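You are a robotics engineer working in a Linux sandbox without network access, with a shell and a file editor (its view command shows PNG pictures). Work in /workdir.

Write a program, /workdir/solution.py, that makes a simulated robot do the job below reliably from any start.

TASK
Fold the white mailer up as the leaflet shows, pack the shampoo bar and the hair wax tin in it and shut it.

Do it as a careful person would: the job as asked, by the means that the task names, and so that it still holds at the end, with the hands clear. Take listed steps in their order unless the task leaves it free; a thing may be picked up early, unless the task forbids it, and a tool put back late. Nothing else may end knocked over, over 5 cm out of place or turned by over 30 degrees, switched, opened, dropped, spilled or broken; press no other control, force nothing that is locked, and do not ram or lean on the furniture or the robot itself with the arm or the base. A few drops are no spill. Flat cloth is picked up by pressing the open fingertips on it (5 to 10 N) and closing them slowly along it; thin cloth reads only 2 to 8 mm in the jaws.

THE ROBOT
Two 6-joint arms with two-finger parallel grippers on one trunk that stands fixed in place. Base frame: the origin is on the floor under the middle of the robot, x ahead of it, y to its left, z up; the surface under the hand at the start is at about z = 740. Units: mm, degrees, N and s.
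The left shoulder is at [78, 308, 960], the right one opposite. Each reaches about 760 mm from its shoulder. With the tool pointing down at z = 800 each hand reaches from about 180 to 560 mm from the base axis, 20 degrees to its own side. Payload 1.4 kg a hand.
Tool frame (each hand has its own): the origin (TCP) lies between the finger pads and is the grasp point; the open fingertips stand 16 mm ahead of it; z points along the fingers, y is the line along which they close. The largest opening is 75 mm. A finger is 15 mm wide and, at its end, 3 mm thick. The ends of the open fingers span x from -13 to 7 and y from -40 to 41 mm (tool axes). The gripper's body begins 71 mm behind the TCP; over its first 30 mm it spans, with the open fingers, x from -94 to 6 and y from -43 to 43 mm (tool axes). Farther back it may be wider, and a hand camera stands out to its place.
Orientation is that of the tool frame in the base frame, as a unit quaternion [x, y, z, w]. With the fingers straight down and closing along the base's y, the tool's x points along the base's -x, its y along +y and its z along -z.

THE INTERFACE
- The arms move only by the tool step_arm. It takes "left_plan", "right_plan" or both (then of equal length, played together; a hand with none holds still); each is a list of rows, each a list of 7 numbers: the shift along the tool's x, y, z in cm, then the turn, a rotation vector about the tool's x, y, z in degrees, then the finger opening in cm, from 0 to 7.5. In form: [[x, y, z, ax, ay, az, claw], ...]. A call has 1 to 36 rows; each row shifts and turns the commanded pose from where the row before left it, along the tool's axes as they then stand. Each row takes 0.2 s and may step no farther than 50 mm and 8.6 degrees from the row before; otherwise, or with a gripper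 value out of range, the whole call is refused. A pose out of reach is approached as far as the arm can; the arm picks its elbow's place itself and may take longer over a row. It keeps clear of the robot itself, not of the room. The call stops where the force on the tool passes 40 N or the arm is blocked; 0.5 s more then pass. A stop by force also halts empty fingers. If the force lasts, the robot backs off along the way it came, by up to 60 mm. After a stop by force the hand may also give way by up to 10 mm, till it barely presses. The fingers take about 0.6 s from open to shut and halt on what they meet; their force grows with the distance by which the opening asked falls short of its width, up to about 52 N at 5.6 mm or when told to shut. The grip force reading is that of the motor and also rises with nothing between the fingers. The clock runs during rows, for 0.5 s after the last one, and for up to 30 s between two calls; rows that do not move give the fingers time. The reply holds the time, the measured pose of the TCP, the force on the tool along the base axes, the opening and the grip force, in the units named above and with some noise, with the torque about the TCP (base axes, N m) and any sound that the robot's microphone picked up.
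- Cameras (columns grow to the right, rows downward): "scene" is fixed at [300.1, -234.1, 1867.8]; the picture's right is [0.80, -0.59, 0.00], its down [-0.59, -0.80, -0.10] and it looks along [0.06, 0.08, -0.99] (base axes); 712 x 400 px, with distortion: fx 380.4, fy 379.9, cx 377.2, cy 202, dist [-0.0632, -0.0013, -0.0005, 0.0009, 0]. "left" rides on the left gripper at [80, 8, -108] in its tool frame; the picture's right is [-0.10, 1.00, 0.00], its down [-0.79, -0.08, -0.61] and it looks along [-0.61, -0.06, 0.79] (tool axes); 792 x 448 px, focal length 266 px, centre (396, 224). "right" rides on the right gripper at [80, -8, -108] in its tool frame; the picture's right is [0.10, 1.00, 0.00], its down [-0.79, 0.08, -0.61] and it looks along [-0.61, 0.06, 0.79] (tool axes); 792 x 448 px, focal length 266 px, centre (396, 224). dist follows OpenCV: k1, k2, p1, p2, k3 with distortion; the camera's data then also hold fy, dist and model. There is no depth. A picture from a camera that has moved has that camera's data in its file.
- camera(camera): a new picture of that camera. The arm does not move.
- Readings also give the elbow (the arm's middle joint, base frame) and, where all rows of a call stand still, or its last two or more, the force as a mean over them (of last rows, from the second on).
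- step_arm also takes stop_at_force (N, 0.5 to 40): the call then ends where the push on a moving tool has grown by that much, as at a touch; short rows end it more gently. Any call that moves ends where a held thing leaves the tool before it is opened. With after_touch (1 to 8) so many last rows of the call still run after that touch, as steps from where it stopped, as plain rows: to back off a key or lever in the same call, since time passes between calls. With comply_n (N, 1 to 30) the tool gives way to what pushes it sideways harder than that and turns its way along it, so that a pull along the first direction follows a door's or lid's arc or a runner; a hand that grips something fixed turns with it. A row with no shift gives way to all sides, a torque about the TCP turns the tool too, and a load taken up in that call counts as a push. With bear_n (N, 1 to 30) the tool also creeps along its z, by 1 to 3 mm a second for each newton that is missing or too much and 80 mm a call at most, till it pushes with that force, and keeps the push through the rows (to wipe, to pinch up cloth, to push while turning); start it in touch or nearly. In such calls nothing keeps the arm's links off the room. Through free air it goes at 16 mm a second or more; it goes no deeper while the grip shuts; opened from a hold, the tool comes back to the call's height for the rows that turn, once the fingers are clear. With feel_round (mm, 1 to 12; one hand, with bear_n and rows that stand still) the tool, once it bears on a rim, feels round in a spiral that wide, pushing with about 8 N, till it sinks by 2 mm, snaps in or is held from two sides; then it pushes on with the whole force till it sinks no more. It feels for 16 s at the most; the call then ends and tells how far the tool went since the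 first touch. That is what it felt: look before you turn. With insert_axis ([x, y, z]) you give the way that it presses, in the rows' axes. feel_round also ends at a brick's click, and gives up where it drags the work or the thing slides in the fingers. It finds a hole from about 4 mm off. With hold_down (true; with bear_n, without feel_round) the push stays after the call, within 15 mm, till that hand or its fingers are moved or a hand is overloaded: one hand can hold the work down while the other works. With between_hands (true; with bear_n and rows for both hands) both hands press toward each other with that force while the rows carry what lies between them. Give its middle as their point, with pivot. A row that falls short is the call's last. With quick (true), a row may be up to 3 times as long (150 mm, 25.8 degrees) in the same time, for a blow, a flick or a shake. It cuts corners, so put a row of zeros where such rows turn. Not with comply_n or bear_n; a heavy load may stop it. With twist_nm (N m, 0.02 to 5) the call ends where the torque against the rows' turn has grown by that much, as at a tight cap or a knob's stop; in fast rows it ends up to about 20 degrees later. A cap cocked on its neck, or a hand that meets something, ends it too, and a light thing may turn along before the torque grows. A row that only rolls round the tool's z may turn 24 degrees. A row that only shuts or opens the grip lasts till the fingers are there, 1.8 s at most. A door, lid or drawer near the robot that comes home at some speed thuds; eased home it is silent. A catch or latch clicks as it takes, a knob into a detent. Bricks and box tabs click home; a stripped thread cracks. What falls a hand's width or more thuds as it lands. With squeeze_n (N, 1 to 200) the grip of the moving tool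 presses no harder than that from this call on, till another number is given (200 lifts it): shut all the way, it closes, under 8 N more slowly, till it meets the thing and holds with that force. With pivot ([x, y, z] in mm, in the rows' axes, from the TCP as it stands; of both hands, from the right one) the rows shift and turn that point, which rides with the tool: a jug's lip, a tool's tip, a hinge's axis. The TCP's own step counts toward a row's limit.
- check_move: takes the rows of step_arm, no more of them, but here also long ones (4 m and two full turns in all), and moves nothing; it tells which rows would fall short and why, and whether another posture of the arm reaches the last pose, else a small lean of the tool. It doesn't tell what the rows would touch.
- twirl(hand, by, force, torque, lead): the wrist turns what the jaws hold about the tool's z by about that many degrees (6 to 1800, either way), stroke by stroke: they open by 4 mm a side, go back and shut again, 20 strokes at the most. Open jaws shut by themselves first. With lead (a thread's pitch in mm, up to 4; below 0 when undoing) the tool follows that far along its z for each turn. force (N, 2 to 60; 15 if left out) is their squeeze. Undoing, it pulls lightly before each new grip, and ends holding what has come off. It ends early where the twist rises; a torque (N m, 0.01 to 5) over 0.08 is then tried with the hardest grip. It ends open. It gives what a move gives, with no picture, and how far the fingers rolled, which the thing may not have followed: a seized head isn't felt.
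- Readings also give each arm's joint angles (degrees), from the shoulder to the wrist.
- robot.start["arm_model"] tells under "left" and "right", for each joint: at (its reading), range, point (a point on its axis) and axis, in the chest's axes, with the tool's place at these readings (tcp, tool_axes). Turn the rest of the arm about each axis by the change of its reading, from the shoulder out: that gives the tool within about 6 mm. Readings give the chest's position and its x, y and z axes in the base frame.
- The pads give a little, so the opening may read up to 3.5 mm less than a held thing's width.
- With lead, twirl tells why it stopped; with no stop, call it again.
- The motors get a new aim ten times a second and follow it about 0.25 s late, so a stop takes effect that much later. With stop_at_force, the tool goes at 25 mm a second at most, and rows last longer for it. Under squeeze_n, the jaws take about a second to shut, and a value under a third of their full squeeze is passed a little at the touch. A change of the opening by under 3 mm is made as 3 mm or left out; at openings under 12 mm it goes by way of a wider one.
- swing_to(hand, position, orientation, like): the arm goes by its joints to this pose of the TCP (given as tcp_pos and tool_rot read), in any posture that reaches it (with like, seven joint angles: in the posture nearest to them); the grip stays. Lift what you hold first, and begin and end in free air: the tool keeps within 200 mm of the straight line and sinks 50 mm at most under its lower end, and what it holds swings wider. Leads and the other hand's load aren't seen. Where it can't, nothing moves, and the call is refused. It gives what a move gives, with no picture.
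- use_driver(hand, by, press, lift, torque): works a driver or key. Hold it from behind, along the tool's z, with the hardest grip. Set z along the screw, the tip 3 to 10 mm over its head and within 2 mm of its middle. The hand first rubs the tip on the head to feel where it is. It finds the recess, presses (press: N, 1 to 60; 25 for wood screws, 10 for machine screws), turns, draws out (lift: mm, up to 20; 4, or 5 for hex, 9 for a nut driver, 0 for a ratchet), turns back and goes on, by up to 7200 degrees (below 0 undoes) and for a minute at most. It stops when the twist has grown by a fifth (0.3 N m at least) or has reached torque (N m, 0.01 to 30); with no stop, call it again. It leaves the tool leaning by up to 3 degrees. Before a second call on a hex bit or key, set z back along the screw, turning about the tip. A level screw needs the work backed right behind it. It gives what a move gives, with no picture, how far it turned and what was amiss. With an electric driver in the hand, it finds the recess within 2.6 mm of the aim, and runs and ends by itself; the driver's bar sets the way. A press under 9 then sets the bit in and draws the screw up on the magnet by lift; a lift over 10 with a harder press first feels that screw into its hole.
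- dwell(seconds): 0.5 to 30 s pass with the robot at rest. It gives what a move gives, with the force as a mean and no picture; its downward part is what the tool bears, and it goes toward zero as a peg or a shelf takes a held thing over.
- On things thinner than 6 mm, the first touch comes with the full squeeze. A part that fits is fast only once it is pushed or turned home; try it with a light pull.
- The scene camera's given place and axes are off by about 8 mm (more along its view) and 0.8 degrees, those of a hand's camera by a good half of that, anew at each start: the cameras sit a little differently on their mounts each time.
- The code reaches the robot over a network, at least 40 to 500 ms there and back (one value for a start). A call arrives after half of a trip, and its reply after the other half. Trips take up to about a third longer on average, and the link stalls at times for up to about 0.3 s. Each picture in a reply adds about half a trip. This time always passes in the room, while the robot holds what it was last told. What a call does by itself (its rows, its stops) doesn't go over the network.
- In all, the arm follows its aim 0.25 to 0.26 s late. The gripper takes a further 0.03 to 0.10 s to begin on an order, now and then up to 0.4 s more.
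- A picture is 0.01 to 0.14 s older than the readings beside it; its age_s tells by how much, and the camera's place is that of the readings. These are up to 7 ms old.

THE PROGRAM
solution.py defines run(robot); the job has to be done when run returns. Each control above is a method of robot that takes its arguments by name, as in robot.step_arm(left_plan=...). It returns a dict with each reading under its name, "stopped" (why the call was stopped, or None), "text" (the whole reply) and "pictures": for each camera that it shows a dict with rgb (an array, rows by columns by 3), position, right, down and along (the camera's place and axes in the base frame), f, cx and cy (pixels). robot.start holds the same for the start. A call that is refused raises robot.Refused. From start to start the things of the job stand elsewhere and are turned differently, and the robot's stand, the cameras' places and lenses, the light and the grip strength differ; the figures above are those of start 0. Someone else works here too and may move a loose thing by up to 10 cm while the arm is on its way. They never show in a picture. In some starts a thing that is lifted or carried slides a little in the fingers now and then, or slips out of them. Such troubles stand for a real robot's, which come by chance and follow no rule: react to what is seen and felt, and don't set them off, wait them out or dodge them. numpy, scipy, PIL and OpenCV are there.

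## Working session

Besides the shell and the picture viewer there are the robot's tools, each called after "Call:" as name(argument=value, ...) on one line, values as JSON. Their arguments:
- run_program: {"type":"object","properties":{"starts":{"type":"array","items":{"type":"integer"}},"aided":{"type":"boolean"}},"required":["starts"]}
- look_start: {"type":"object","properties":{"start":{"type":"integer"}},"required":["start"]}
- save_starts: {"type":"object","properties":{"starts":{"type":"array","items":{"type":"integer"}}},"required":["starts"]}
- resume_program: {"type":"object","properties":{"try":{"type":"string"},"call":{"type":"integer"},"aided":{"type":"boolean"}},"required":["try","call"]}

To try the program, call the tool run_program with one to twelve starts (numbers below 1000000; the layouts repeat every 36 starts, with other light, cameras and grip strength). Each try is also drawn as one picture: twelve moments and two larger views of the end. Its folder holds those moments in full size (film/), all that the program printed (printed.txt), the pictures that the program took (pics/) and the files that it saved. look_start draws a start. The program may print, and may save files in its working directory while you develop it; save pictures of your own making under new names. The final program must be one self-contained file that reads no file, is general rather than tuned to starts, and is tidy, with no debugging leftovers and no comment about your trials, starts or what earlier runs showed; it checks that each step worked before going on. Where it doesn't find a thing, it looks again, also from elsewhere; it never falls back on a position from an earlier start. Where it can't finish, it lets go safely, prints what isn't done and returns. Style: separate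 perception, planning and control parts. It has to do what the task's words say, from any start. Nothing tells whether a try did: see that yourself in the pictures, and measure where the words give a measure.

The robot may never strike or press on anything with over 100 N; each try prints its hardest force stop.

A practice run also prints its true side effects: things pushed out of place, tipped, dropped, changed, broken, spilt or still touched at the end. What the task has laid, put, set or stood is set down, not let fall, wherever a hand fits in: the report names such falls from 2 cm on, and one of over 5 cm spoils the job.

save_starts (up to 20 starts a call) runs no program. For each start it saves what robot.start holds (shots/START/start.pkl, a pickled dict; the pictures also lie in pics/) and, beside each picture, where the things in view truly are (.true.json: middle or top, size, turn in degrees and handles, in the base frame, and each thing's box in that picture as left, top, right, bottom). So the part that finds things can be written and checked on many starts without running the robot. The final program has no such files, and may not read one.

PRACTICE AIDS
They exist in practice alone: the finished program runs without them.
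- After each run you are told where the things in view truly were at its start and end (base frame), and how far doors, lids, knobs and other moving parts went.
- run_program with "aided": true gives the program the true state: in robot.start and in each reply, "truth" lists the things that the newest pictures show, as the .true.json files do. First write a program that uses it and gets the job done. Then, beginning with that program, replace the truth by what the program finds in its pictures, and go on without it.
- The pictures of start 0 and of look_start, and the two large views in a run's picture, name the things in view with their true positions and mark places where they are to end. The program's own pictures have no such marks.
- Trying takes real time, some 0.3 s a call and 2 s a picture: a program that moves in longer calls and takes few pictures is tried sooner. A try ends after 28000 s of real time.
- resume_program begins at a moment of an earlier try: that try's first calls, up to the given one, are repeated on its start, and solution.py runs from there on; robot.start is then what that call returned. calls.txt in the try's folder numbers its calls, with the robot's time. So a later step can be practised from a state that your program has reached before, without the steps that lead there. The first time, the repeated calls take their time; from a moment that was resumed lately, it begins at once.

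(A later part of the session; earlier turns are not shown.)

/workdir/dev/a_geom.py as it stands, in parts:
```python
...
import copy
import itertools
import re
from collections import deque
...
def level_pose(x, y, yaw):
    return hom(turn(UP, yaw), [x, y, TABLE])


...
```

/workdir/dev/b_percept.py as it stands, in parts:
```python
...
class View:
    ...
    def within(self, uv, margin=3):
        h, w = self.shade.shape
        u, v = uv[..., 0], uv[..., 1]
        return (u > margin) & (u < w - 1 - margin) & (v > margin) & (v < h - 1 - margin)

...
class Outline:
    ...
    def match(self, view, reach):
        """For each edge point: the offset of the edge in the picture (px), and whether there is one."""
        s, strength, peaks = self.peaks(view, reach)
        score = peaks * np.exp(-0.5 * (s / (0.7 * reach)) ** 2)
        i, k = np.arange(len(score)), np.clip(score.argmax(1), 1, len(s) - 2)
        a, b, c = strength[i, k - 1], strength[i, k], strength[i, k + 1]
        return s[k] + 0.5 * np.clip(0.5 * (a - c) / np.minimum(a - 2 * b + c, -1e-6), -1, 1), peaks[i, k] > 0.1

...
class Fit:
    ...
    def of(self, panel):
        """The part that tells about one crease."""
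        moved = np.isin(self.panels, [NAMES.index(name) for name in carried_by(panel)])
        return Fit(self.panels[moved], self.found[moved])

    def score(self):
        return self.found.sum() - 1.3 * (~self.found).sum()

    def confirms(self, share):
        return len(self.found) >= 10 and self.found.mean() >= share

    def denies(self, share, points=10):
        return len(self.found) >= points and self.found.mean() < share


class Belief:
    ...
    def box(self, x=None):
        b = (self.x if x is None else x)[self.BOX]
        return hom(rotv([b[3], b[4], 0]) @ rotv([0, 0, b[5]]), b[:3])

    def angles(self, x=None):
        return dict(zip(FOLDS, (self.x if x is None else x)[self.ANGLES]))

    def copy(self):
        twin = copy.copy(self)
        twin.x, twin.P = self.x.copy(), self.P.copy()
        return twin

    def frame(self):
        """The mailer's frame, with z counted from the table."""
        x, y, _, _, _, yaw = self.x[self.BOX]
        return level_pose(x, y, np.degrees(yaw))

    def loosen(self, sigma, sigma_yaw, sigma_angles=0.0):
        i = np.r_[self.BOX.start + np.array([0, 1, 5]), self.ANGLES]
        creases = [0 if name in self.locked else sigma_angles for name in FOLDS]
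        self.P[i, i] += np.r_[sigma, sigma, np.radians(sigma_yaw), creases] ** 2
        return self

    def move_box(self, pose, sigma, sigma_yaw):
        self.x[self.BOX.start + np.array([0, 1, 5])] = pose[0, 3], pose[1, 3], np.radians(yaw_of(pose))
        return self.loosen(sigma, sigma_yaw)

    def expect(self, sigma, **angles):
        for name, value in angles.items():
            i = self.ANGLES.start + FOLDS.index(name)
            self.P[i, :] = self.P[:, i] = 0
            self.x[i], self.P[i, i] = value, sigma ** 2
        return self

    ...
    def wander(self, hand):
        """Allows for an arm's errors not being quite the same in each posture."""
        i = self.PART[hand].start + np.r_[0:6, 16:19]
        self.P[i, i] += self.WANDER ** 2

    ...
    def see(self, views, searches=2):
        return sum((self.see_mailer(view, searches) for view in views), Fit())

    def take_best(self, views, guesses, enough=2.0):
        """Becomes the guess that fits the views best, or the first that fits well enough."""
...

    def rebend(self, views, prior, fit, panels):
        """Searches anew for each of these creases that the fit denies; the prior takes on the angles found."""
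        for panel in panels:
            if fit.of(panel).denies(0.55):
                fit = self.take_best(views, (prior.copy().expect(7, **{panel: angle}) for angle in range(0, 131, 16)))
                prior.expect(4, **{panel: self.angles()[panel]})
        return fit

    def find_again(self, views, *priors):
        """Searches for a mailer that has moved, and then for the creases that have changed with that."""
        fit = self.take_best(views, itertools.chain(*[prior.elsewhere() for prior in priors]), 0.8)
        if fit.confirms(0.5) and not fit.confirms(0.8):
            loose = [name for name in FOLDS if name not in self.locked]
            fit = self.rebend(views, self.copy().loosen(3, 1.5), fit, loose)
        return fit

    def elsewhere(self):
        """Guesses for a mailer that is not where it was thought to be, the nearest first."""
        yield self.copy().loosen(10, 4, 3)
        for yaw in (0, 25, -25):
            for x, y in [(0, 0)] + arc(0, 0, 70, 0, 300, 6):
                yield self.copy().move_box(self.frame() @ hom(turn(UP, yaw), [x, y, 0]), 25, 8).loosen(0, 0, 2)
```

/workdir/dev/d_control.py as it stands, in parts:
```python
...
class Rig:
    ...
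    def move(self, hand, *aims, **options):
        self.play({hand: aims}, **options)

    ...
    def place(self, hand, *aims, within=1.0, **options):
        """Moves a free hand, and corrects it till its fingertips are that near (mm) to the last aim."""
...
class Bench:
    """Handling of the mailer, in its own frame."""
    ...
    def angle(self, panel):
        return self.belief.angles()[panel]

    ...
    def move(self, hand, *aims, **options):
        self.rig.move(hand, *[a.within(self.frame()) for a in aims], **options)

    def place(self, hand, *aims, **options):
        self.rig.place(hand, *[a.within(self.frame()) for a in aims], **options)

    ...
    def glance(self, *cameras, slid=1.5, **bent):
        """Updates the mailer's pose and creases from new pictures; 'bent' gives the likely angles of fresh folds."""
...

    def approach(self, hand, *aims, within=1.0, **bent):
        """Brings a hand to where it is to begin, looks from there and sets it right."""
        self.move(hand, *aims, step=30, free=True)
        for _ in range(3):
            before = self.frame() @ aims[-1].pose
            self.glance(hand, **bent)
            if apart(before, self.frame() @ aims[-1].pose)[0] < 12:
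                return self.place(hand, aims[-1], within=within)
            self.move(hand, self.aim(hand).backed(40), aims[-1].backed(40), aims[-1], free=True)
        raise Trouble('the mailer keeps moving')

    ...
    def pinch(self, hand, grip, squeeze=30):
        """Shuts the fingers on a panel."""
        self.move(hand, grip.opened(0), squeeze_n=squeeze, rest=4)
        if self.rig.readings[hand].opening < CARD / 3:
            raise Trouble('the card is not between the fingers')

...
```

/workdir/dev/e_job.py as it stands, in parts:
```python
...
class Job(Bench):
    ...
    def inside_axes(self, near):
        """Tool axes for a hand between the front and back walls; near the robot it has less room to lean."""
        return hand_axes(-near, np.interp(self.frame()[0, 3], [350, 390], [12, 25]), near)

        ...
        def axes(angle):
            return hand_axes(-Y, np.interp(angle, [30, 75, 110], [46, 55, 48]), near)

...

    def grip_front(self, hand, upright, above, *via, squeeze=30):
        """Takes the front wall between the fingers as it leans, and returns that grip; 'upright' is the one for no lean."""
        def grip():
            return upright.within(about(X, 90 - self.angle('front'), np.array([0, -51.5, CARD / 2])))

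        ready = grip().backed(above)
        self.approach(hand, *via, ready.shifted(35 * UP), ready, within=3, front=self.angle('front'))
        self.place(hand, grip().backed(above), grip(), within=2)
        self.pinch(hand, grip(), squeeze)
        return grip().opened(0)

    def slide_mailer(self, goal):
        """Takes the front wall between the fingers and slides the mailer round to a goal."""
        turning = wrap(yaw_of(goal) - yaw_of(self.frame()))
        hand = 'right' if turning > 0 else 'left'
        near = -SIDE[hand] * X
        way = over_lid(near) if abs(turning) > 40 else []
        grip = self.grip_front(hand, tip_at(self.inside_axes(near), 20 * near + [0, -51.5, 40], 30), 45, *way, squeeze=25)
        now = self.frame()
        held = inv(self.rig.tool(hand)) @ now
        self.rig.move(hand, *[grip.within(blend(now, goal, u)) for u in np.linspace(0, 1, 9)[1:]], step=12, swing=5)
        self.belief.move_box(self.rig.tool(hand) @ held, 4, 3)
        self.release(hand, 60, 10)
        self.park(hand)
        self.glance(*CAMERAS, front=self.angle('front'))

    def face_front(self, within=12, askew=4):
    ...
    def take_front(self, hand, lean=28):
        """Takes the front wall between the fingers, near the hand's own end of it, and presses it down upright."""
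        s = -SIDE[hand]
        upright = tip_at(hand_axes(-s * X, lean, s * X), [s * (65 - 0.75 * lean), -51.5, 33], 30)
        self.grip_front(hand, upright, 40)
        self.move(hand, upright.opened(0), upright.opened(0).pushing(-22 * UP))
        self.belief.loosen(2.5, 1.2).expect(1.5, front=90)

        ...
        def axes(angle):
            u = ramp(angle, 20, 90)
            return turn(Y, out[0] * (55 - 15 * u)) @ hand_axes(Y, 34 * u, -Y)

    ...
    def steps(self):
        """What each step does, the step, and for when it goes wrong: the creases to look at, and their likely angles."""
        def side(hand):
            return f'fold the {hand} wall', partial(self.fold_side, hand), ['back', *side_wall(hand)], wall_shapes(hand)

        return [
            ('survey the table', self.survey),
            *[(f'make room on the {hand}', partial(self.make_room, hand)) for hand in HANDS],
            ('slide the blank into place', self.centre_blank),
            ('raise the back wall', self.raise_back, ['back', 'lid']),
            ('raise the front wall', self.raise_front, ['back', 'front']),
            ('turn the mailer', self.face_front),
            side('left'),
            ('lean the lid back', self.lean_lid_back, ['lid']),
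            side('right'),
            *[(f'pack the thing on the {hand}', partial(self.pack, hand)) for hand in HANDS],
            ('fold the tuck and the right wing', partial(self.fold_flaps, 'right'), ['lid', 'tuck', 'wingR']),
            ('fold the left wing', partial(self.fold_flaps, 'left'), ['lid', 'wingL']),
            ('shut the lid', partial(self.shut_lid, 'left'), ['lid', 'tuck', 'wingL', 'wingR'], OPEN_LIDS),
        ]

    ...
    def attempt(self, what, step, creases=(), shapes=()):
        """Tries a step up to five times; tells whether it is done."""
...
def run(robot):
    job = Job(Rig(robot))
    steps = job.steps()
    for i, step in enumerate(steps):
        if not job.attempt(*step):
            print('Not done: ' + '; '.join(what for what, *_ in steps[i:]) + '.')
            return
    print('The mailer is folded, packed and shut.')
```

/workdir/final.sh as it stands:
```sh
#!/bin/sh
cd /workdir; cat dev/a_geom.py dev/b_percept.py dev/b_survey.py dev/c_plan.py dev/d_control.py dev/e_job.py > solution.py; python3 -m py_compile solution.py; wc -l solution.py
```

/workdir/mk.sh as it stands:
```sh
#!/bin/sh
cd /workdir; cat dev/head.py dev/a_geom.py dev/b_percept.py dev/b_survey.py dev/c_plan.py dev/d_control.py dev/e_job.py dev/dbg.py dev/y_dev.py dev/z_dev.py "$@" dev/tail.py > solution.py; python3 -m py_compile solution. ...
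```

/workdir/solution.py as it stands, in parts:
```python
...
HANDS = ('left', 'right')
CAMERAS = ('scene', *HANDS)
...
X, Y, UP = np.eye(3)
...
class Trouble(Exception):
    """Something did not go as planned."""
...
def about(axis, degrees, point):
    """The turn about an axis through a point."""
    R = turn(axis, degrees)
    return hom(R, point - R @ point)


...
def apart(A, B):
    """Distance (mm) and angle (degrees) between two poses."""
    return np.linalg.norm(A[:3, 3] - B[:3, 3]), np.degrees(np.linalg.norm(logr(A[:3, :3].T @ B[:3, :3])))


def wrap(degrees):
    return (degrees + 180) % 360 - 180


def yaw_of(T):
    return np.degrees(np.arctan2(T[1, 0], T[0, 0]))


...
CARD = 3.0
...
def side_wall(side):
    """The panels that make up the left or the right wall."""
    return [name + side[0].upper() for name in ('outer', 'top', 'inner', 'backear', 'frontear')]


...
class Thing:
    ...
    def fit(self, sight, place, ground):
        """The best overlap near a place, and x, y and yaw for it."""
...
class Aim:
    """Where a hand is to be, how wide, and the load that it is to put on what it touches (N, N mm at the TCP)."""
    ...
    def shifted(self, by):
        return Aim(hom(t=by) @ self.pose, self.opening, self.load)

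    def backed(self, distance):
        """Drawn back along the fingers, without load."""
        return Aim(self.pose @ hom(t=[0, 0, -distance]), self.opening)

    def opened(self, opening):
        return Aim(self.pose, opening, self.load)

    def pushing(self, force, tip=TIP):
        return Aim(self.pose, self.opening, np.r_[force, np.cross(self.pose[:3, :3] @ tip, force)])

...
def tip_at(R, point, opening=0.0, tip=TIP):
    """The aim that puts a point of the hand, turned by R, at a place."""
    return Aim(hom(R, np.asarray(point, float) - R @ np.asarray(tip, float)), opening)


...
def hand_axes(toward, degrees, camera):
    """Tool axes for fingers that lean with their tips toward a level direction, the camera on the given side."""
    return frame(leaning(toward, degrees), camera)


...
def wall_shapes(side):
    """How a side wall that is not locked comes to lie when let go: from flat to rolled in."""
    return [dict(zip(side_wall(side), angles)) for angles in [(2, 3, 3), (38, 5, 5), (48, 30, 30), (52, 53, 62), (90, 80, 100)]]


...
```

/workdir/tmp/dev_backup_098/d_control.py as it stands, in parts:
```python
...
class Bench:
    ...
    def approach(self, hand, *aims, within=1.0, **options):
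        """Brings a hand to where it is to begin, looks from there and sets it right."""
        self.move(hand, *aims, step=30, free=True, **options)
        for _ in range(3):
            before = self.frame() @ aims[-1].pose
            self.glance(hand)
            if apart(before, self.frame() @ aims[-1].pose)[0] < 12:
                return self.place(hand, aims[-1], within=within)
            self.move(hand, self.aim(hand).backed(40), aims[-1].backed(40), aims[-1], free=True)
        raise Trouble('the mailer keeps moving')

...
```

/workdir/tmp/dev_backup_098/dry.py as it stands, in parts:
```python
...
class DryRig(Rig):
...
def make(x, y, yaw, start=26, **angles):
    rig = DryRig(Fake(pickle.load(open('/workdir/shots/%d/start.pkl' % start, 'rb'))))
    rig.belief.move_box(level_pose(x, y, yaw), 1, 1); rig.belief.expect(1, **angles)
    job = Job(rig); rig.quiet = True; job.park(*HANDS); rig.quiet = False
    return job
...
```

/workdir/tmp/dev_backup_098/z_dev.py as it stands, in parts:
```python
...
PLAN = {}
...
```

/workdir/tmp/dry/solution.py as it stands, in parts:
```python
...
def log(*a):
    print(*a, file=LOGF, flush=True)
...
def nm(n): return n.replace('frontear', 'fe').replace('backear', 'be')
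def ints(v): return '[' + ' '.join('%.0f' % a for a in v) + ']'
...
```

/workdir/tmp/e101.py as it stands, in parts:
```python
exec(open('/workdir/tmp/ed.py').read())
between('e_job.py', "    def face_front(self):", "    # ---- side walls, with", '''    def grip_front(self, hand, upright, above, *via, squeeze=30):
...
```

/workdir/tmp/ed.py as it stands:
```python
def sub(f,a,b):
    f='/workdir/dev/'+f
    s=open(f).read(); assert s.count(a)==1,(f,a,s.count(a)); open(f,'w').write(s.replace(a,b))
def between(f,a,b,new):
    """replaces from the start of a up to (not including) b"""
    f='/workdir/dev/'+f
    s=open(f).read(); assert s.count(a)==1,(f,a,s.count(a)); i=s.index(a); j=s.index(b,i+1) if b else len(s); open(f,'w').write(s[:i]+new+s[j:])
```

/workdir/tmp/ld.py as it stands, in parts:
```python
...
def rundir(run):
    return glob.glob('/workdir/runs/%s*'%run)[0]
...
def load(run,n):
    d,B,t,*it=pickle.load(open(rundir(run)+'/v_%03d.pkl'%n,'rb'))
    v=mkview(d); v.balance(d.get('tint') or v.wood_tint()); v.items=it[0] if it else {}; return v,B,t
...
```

```bash
cd /workdir && cat > tmp/e102.py <<'E'
exec(open('/workdir/tmp/ed.py').read())
between('b_percept.py', "    def rebend(self, views, prior, fit, panels):", "    def find_again(", '''    def rebend(self, views, prior, fit, panels):
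        """Searches anew for each of these creases that the fit denies; the prior takes on the angles found.
        An angle at which the panel would hardly show is no finding."""
        for panel in panels:
            if fit.of(panel).denies(0.55):
                other = self.copy()
                better = other.take_best(views, (prior.copy().expect(7, **{panel: angle}) for angle in range(0, 131, 16)))
                if len(better.of(panel).found) > 16:
                    fit, self.x, self.P = better, other.x, other.P
                    prior.expect(4, **{panel: self.angles()[panel]})
        return fit

''')
between('e_job.py', "    def grip_front(self", "    def slide_mailer(", '''    def grip_front(self, hand, R, x, height, *via, squeeze=30):
        """Takes the front wall between the fingers, which open the wider the more it leans.
        Returns that grip, and the one for the wall upright, for which R gives the tool's axes."""
        lean = 90 - self.angle('front')
        upright = tip_at(R, [x, -51.5, height])
        grip = upright.within(about(X, lean, np.array([0, -51.5, CARD / 2])))
        wide = grip.opened(np.interp(lean, [4, 10], [30, 46]))
        self.approach(hand, *via, wide.backed(42).shifted(35 * UP), wide.backed(42), within=3)
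        self.place(hand, wide, within=2)
        self.pinch(hand, grip, squeeze)
        return grip, upright

''')
sub('e_job.py', "        grip = self.grip_front(hand, tip_at(self.inside_axes(near), 20 * near + [0, -51.5, 40], 30), 45, *way, squeeze=25)\n",
                "        grip, _ = self.grip_front(hand, self.inside_axes(near), 20 * near[0], 40, *way, squeeze=25)\n")
sub('e_job.py', "        self.glance(*CAMERAS, front=self.angle('front'))\n", "        self.glance(*CAMERAS, slid=2)\n")
between('e_job.py', "        upright = tip_at(hand_axes(-s * X, lean, s * X), [s * (65", "        self.belief.loosen(2.5, 1.2)", '''        _, upright = self.grip_front(hand, hand_axes(-s * X, lean, s * X), s * (65 - 0.75 * lean), 33)
        self.move(hand, upright, upright.pushing(-22 * UP))
''')
sub('d_control.py', "    def approach(self, hand, *aims, within=1.0, **bent):", "    def approach(self, hand, *aims, within=1.0):")
sub('d_control.py', "            self.glance(hand, **bent)\n            if apart(before", "            self.glance(hand)\n            if apart(before")
sub('d_control.py', "        self.move(hand, grip.opened(0), squeeze_n=squeeze, rest=4)\n", "        self.move(hand, grip.opened(0), squeeze_n=squeeze, rest=5)\n")
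E
python3 tmp/e102.py && ./mk.sh && cp solution.py tmp/dry/solution.py && ./final.sh && cat > tmp/rb2.py <<'E'
exec(open('/workdir/tmp/ld.py').read())
import re,multiprocessing as mp,time
class FakeRig:
    def __init__(s,B,V,extra): s.belief=B; s.V=list(V); s.extra=extra
    def look(s,c):
        v=next((v for v in s.V if v.name==c),None)
        if v is None: raise Trouble('no view')
        if c in HANDS: s.belief.wander(c)
        return v
    def aim(s,h): return Aim(np.eye(4),0)
def one(a):
    run,n0,n1,who=a
    _,k=pickle.load(open(rundir(run)+'/g_%03d.pkl'%n1,'rb')); k=dict(k); k.pop('fingertips',0)
    L=[load(run,n) for n in range(n0,n1+1)]
    V=[l[0] for l in L]; B=L[0][1]; T={}; box=None
    for l in L: T.update(l[2][1]); box=l[2][0] or box
    b=Bench(FakeRig(B,V,None)); t=time.process_time(); x0=B.x[B.BOX].copy()
    try: f=b.glance(*dict.fromkeys(v.name for v in V),**k); r='%.2f/%d'%(f.found.mean(),len(f.found))
    except Trouble as e: r='FAILED'
    x=B.x[B.BOX]; A=B.angles()
    return '%s %d %s %s %.0fs moved %s err %s %s'%(run,n0,who,r,time.process_time()-t,box and ints([box[0]-x0[0],box[1]-x0[1],wrap(box[3]-np.degrees(x0[5])),box[4]]),box and ints([x[0]-box[0],x[1]-box[1],wrap(np.degrees(x[5])-box[3])]),' '.join('%s=%.0f/%.0f'%(nm(p),A[p],T[p]) for p in T if abs(A[p]-T[p])>6))
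jobs=[]
for f in sorted(glob.glob('/workdir/runs/0[89]*/log.txt')+glob.glob('/workdir/runs/07[5-9]*/log.txt')):
    for l in open(f):
        m=re.match(r'  G (\d+)-(\d+) (\w+):\d+ (\w+) (\S+) ([\d.]+)s',l)
        if m and (m[3]=='attempt' or m[5]=='FAILED' or float(m[6])>5): jobs.append((f.split('/')[-2],int(m[1]),int(m[2]),m[3]+' '+m[4]+' was '+m[5]+' now'))
print(len(jobs),flush=True)
with mp.Pool(2) as p:
    for r in p.imap(one,jobs): print(r,flush=True)
E
OMP_NUM_THREADS=1 OPENBLAS_NUM_THREADS=1 timeout 570 python3 tmp/rb2.py | cut -c1-190
```

```text
2197 solution.py
83
075_start0 123 attempt slr was 0.99/710 now 0.99/710 0s moved [2 2 -0 0] err [-4 -0 0] 
075_start0 160 attempt slr was 0.98/708 now 0.99/708 0s moved [3 2 -0 0] err [-4 -1 0] multiprocessing.pool.RemoteTraceback: 
"""
Traceback (most recent call last):
  File "/workdir/tmp/rb2.py", line 13, in one
    _,k=pickle.load(open(rundir(run)+'/g_%03d.pkl'%n1,'rb')); k=dict(k); k.pop('fingertips',0)
                    ~~~~^^^^^^^^^^^^^^^^^^^^^^^^^^^^^^^^^^^
FileNotFoundError: [Errno 2] No such file or directory: '/workdir/runs/075_start13/g_293.pkl'
"""

The above exception was the direct cause of the following exception:

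Traceback (most recent call last):
  File "/workdir/tmp/rb2.py", line 29, in <module>
    for r in p.imap(one,jobs): print(r,flush=True)
             ~~~~~~^^^^^^^^^^
FileNotFoundError: [Errno 2] No such file or directory: '/workdir/runs/075_start13/g_293.pkl'
```

```bash
cd /workdir && python3 - <<'E'
s=open('tmp/rb2.py').read()
s=s.replace("def one(a):\n","def one(a):\n    try: return one2(a)\n    except FileNotFoundError: return ''\ndef one2(a):\n")
open('tmp/rb2.py','w').write(s)
E
OMP_NUM_THREADS=1 OPENBLAS_NUM_THREADS=1 timeout 575 python3 tmp/rb2.py > tmp/rb2.txt; grep -E "FAILED|=" tmp/rb2.txt | cut -c1-170; wc -l tmp/rb2.txt
```

```text
075_start13 177 attempt slr was 0.86/633 now 0.82/643 2s moved [4 7 -0 0] err [-5 -3 0] front=107/47
075_start13 290 fold_ear l was FAILED now 0.86/312 7s moved [5 4 -1 0] err [-1 -6 0] 
075_start15 226 face_front slr was FAILED now 0.84/513 21s moved [-17 -46 -64 0] err [-10 -5 -1] lid=-5/7 back=80/72
075_start15 243 attempt slr was FAILED now 0.82/527 12s moved [-17 -46 -64 0] err [-12 -0 -1] 
077_start15 278 attempt slr was 0.88/489 now 0.81/600 5s moved [14 5 1 0] err [-14 -5 -1] topL=70/52 innerL=100/63
077_start15 371 attempt slr was 0.92/683 now 0.92/686 3s moved [13 8 1 0] err [-14 -6 -1] innerL=90/61 topL=15/44
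077_start15 396 raise_side l was 0.69/436 now 0.61/444 0s moved [11 3 0 0] err [-12 -5 -1] topL=23/36 innerL=3/45 outerL=6/14
081_start20 282 attempt slr was 0.88/796 now 0.87/796 5s moved [-4 -5 -0 0] err [4 5 0] topL=65/55 innerL=76/64 feL=115/89
081_start20 314 raise_side l was FAILED now FAILED 5s moved [-9 -4 2 0] err [9 4 -2] topL=65/55 outerL=5/41 innerL=3/59 beL=91/80
081_start20 330 attempt slr was 0.91/791 now 0.90/813 3s moved [-9 -4 2 0] err [4 4 0] topL=84/55 innerL=17/59
081_start20 361 raise_side l was FAILED now FAILED 5s moved [-4 -7 -0 0] err [4 7 0] topL=96/55 outerL=5/41 innerL=3/57 beL=91/84
081_start20 377 attempt slr was 0.92/755 now 0.94/721 3s moved [-5 -7 -0 0] err [4 5 1] topL=101/55 innerL=7/57
081_start20 406 raise_side l was FAILED now 0.73/349 6s moved [-6 -7 1 0] err [3 5 0] topL=99/55 innerL=2/57 beL=91/80
081_start20 422 attempt slr was 0.91/756 now 0.92/751 0s moved [-6 -7 1 0] err [5 5 0] topL=104/55 innerL=6/57
081_start20 457 raise_side l was FAILED now FAILED 7s moved [-4 -8 0 0] err [4 8 -0] topL=100/63 outerL=5/40 innerL=3/44
085_start115 417 crease r was FAILED now FAILED 9s moved [9 -1 1 0] err [-9 1 -1] innerL=100/85 innerR=98/85
085_start115 433 attempt slr was 0.82/635 now 0.81/622 0s moved [8 -1 1 0] err [-8 -0 -1] innerL=98/85 innerR=98/85
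085_start115 445 crease r was FAILED now 0.82/82 5s moved [9 -1 1 0] err [-8 -1 -0] innerL=100/85 topL=77/94 innerR=99/85
085_start115 461 attempt slr was 0.82/645 now 0.83/658 0s moved [9 -1 1 0] err [-9 -0 -1] innerL=98/85 innerR=98/85
085_start115 474 crease r was FAILED now FAILED 7s moved [8 -1 1 0] err [-8 1 -1] innerL=101/85 innerR=97/85
085_start115 490 attempt slr was 0.81/656 now 0.79/679 0s moved [6 0 1 0] err [-8 -0 -0] innerL=100/85 innerR=96/85
085_start115 502 crease r was FAILED now 0.77/94 5s moved [8 -1 0 0] err [-9 -1 -1] innerL=102/85 topL=52/94 innerR=97/85
085_start115 518 attempt slr was 0.81/665 now 0.81/662 0s moved [8 0 0 0] err [-8 -1 -0] innerL=100/85 innerR=97/85
085_start115 531 crease r was FAILED now 0.74/87 4s moved [7 0 0 0] err [-8 -2 -1] innerL=100/85 innerR=97/85
085_start122 415 crease r was FAILED now FAILED 5s moved [9 -5 -0 0] err [-9 5 0] innerL=97/85
085_start122 431 attempt slr was 0.79/682 now 0.79/681 0s moved [8 -4 -0 0] err [-9 3 0] innerL=96/85
085_start122 443 crease r was FAILED now FAILED 7s moved [9 -5 0 0] err [-9 5 -0] innerL=100/85
085_start122 459 attempt slr was 0.81/677 now 0.82/678 0s moved [8 -4 0 0] err [-9 3 0] innerL=98/85
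085_start122 472 crease r was FAILED now FAILED 6s moved [8 -3 0 0] err [-8 3 -0] innerL=101/85 innerR=101/93
085_start122 488 attempt slr was 0.82/693 now 0.81/656 0s moved [8 -3 0 0] err [-9 2 -0] innerL=99/85
085_start122 500 crease r was FAILED now FAILED 3s moved [8 -3 0 0] err [-8 3 -0] innerL=96/85 innerR=100/93
085_start122 516 attempt slr was 0.80/707 now 0.80/671 0s moved [8 -3 0 0] err [-9 3 -0] innerL=95/85
085_start122 530 crease r was FAILED now FAILED 6s moved [9 -4 0 0] err [-9 4 -0] innerL=92/85
085_start130 355 attempt slr was 0.77/785 now 0.77/786 5s moved [3 -6 -0 0] err [-3 6 0] innerR=92/-0 topR=82/0 topL=82/94 innerL=96/86
085_start130 473 attempt slr was 0.84/670 now 0.84/669 0s moved [3 -7 0 0] err [-3 6 -0] innerL=93/86
085_start130 503 attempt slr was 0.82/681 now 0.83/682 0s moved [3 -6 0 0] err [-3 5 -0] topR=87/81 innerL=94/86
086_start115 273 attempt slr was 0.91/662 now 0.89/678 7s moved [6 6 1 0] err [-7 -4 -0] topL=112/70 innerL=31/108
088_start141 568 attempt slr was FAILED now FAILED 16s moved [-50 255 19 0] err [50 -255 -19] tuck=35/55 lid=65/28
088_start141 579 attempt slr was FAILED now FAILED 15s moved [-50 255 19 0] err [50 -255 -19] tuck=48/55 lid=59/28 wingR=80/88
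088_start141 590 attempt slr was FAILED now FAILED 16s moved [-50 255 19 0] err [50 -255 -19] tuck=0/55 lid=80/28 wingR=80/88
088_start141 601 attempt slr was FAILED now FAILED 22s moved [-50 255 19 0] err [50 -255 -19] tuck=0/55 lid=96/28 wingR=80/88
088_start145 386 attempt slr was 0.80/686 now 0.79/712 8s moved [-10 32 -3 0] err [-4 -3 -1] topR=66/58 innerR=25/35
088_start146 275 attempt slr was 0.89/594 now 0.86/608 7s moved [-4 -5 -1 0] err [4 4 1] topL=10/57 innerL=75/35 outerL=67/51
088_start146 401 attempt slr was FAILED now 0.90/658 28s moved [-2 62 -1 0] err [4 4 -0] 
093_start194 319 attempt slr was 0.82/840 now 0.88/748 3s moved [6 -0 -0 0] err [-7 0 0] topL=52/40 innerL=59/71
093_start194 355 press_wall l was FAILED now 0.89/342 8s moved [2 1 3 0] err [-8 -2 0] innerL=87/72 topL=23/40 beL=90/79
093_start194 371 attempt slr was 0.80/775 now 0.78/848 7s moved [2 1 3 0] err [-4 1 -1] topL=69/40 innerL=85/72
099_start203 298 fold_side slr was FAILED now FAILED 8s moved [71 50 2 80] err [-71 -50 -2] innerL=90/99 topL=90/80
099_start203 309 attempt slr was FAILED now FAILED 28s moved [71 50 2 80] err [-71 -50 -2] 
84 tmp/rb2.txt
```

```bash
cd /workdir && cat > tmp/d100.py <<'E'
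exec(open('/workdir/dev/dry.py').read())
DryRig.limit=10
for x,yaw in ((405,179),(405,1),(365,179),(365,1)):
    print('--',x,yaw)
    job=make(x,0,yaw,front=80,back=78,lid=9,frontearL=-3,frontearR=-3,backearL=-8,backearR=-8)
    job.slide_mailer(level_pose(415,0,-90))
for x in (415,390):
    print('-- take',x)
    job=make(x,0,-90,front=80,back=80,lid=9); job.take_front('right')
for yaw,y in ((-70,40),(-110,-40),(-70,-40),(-110,40)):
    print('-- straighten, left wall locked',yaw,y)
    job=make(415,y,yaw,front=87,back=90,lid=5,outerL=90,topL=90,innerL=90,backearL=90,frontearL=90); job.slide_mailer(level_pose(415,0,-90))
E
python3 tmp/d100.py | cut -c1-200
```

```text
-- 405 179
<module>/slide_mailer:1823 margin 47 r j4@0 | r:wrist-tuck -7@7 r:stalk-wingR -6@4 r:rod-tuck -6@7 r:stalk-lid -5@6 r:body-lid -4@7 r:body-wingR -4@7 r:stalk-tuck 1@6 r:cam-wingR 3@3
-- 405 1
<module>/slide_mailer:1823 margin 47 l j4@0 | l:wrist-tuck -7@7 l:stalk-wingL -6@4 l:body-wingL -5@7 l:stalk-lid -5@6 l:stalk-tuck 1@6 l:cam-wingL 3@3
-- 365 179
<module>/slide_mailer:1823 margin 38 r j4@0 | r:stalk-wingR -8@4 r:stalk-tuck -8@6 r:stalk-lid -7@6 r:cam-wingR -5@3 r:cam-lid 6@4
-- 365 1
<module>/slide_mailer:1823 margin 38 l j4@0 | l:stalk-lid -8@5 l:stalk-wingL -8@4 l:stalk-tuck -8@6 l:cam-wingL -5@3 l:cam-lid 6@4
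-- take 415
-- take 390
-- straighten, left wall locked -70 40
<module>/slide_mailer:1823 margin 58 l j3@0 | l:f0-front -4@5
-- straighten, left wall locked -110 -40
<module>/slide_mailer:1823 margin 58 r j3@0 | r:f0-front -4@5
-- straighten, left wall locked -70 -40
<module>/slide_mailer:1823 margin 65 l j3@7 | l:f0-front -4@0 l:f0-frontearL -4@6 l:f0-outerL -4@7 l:f0-innerL -4@7 l:f1-topL -2@5 l:f1-innerL -2@5 l:f1-frontearL 2@5 l:f1-outerL 3@5 l:rod-tuck 9@7
-- straighten, left wall locked -110 40
<module>/slide_mailer:1823 margin 65 r j3@7 | r:f0-front -4@0
```

```bash
cd /workdir && cat > tmp/e103.py <<'E'
exec(open('/workdir/tmp/ed.py').read())
between('b_percept.py', "    def rebend(self, views, prior, fit, panels):", "    def find_again(", '''    def rebend(self, views, prior, fit, panels):
        """Searches anew for each of these creases that the fit denies; the prior takes on the angles found.
        An angle at which the panel would hardly show does not count."""
        for panel in panels:
            if fit.of(panel).denies(0.55):
                for angle in range(0, 131, 16):
                    guess = prior.copy().expect(7, **{panel: angle})
                    other = guess.see(views, 3)
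                    if other.score() > fit.score() and len(other.of(panel).found) > 16:
                        fit, self.x, self.P = other, guess.x, guess.P
                prior.expect(4, **{panel: self.angles()[panel]})
        return fit

''')
sub('e_job.py', "            ('turn the mailer', self.face_front),\n", "            ('turn the mailer', self.face_front, ['front']),\n")
sub('e_job.py', "            return f'fold the {hand} wall', partial(self.fold_side, hand), ['back', *side_wall(hand)], wall_shapes(hand)\n",
 "            creases = ['back', 'front', *side_wall(hand)]\n            return f'fold the {hand} wall', partial(self.fold_side, hand), creases, wall_shapes(hand)\n")
sub('z_dev.py', "            if not job.attempt(*step):\n", '''            for what, dx, dy, dyaw, dfront in PLAN.get('shove', {}).get(start, []):
                if what != step[0]: continue
                log('@@@@ SHOVE', dx, dy, dyaw, dfront)
                if dx or dy or dyaw:
                    old = job.frame(); job.slide_mailer(level_pose(old[0, 3] + dx, old[1, 3] + dy, yaw_of(old) + dyaw)); job.belief.move_box(old, 0.1, 0.1)
                    first_time = [1]
                    def troubled(f=step[1], first_time=first_time):
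                        if first_time and first_time.pop(): raise Trouble('injected')
                        return f()
                    step = (step[0], troubled, *step[2:])
                if dfront: job.belief.expect(1, front=job.angle('front') + dfront)
            if not job.attempt(*step):
''')
E
python3 tmp/e103.py && ./mk.sh && cp solution.py tmp/dry/solution.py && OMP_NUM_THREADS=1 OPENBLAS_NUM_THREADS=1 timeout 575 python3 tmp/rb2.py > tmp/rb3.txt; diff <(sed -E 's/ [0-9]+s / /' tmp/rb2.txt) <(sed -E 's/ [0-9]+s / /' tmp/rb3.txt) | grep '^>' | cut -c1-170; wc -l tmp/rb3.txt
```

```text
> 077_start15 278 attempt slr was 0.88/489 now 0.82/569 moved [14 5 1 0] err [-14 -5 -1] topL=69/52 innerL=101/63 beL=15/88
> 081_start20 282 attempt slr was 0.88/796 now 0.87/809 moved [-4 -5 -0 0] err [4 5 0] topL=64/55 innerL=77/64 feL=120/89
> 085_start122 530 crease r was FAILED now 0.66/74 moved [9 -4 0 0] err [-16 7 2] innerL=92/85
> 086_start115 273 attempt slr was 0.91/662 now 0.88/692 moved [6 6 1 0] err [-7 -4 -0] topL=110/70 innerL=2/108
84 tmp/rb3.txt
```

```bash
cd /workdir && grep -c "def rebend\|def find_again" dev/b_percept.py && grep -c "def grip_front\|def slide_mailer" dev/e_job.py && grep -c shove dev/z_dev.py && grep -E "now 0\.(6|7[0-4])" tmp/rb3.txt | cut -c1-150; sed -n '/    def glance/,/    def choose/p' dev/d_control.py; sed -n '/    def grip_front/,/    def fold_ear(/p' dev/e_job.py; ls runs | tail -3; grep "====" runs/099_start203/log.txt
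```

```text
2
2
1
077_start15 396 raise_side l was 0.69/436 now 0.61/444 0s moved [11 3 0 0] err [-12 -5 -1] topL=23/36 innerL=3/45 outerL=6/14
081_start20 406 raise_side l was FAILED now 0.73/349 7s moved [-6 -7 1 0] err [3 5 0] topL=99/55 innerL=2/57 beL=91/80
085_start115 531 crease r was FAILED now 0.74/87 4s moved [7 0 0 0] err [-8 -2 -1] innerL=100/85 innerR=97/85
085_start122 530 crease r was FAILED now 0.66/74 5s moved [9 -4 0 0] err [-16 7 2] innerL=92/85
    def glance(self, *cameras, slid=1.5, **bent):
        """Updates the mailer's pose and creases from new pictures; 'bent' gives the likely angles of fresh folds."""
        views = [self.rig.look(camera) for camera in cameras]
        prior = self.belief.loosen(slid, slid / 2, slid / 1.5).expect(6, **bent).copy()
        rebent = prior.copy()
        fit = self.belief.rebend(views, rebent, self.belief.see(views), bent)
        held = any(self.rig.aim(hand).load.any() for hand in HANDS)
        if fit.denies(0.4, 80) if held else fit.denies(0.55):
            views = views if 'scene' in cameras else [self.rig.look('scene'), *views]
            fit = self.belief.find_again(views, prior, *[rebent] * bool(bent))
            if not fit.confirms(0.65):
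                self.belief.x, self.belief.P = prior.x, prior.P
                raise Trouble('the mailer does not look as it should')
        return fit

    def choose(self, *shapes):
    def grip_front(self, hand, R, x, height, *via, squeeze=30):
        """Takes the front wall between the fingers, which open the wider the more it leans.
        Returns that grip, and the one for the wall upright, for which R gives the tool's axes."""
        lean = 90 - self.angle('front')
        upright = tip_at(R, [x, -51.5, height])
        grip = upright.within(about(X, lean, np.array([0, -51.5, CARD / 2])))
        wide = grip.opened(np.interp(lean, [4, 10], [30, 46]))
        self.approach(hand, *via, wide.backed(42).shifted(35 * UP), wide.backed(42), within=3)
        self.place(hand, wide, within=2)
        self.pinch(hand, grip, squeeze)
        return grip, upright

    def slide_mailer(self, goal):
        """Takes the front wall between the fingers and slides the mailer round to a goal."""
        turning = wrap(yaw_of(goal) - yaw_of(self.frame()))
        hand = 'right' if turning > 0 else 'left'
        near = -SIDE[hand] * X
        way = over_lid(near) if abs(turning) > 40 else []
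        grip, _ = self.grip_front(hand, self.inside_axes(near), 20 * near[0], 40, *way, squeeze=25)
        now = self.frame()
        held = inv(self.rig.tool(hand)) @ now
        self.rig.move(hand, *[grip.within(blend(now, goal, u)) for u in np.linspace(0, 1, 9)[1:]], step=12, swing=5)
        self.belief.move_box(self.rig.tool(hand) @ held, 4, 3)
        self.release(hand, 60, 10)
        self.park(hand)
        self.glance(*CAMERAS, slid=2)

    def face_front(self, within=12, askew=4):
        """Brings the mailer before the robot, with its front toward it."""
        goal = level_pose(min(max(415, self.near_edge + 80), self.leaflet - 185), 0, -90)
        for _ in range(4):
            far, turned = apart(self.frame(), goal)
            if far < within and turned < askew:
                return
            self.slide_mailer(goal)
        raise Trouble('the mailer would not turn')

    # ---- side walls, with the front to the robot

    def take_front(self, hand, lean=28):
        """Takes the front wall between the fingers, near the hand's own end of it, and presses it down upright."""
        s = -SIDE[hand]
        _, upright = self.grip_front(hand, hand_axes(-s * X, lean, s * X), s * (65 - 0.75 * lean), 33)
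        self.move(hand, upright, upright.pushing(-22 * UP))
        self.belief.loosen(2.5, 1.2).expect(1.5, front=90)

    def fold_ear(self, hand, ear, out, peak):
098_start208
098_start209
099_start203
==== 0 t0 survey the table
==== 21 t22 make room on the left
==== 39 t46 make room on the right
==== 60 t71 slide the blank into place
==== 125 t165 raise the back wall
==== 167 t242 raise the front wall
==== 209 t316 turn the mailer
==== 222 t340 fold the left wall
```

```bash
cd /workdir && cat > tmp/e104.py <<'E'
exec(open('/workdir/tmp/ed.py').read())
sub('d_control.py', "find_again(views, prior, *[rebent] * bool(bent))\n            if not fit.confirms(0.65):", "find_again(views, [prior, rebent] if bent else [prior])\n            if not fit.confirms(0.7):")
sub('b_percept.py', "def find_again(self, views, *priors):", "def find_again(self, views, priors):")
sub('b_percept.py', "itertools.chain(*[prior.elsewhere() for prior in priors])", "(guess for prior in priors for guess in prior.elsewhere())")
sub('a_geom.py', "import itertools\n", "")
E
python3 tmp/e104.py && cat > tmp/plan.json <<'E'
{"troubles": 6, "stop": "pack the thing on the left",
 "shove": {"203": [["fold the left wall", 0, 30, 20, 0]],
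           "204": [["fold the left wall", 0, 0, 0, -15], ["fold the right wall", 10, -35, -18, 0]],
           "205": [["turn the mailer", 0, 0, 0, -38]],
           "206": [["fold the left wall", 0, 0, 0, -35]]}}
E
./mk.sh && cp solution.py tmp/dry/solution.py && echo ok
```

```text
ok
```

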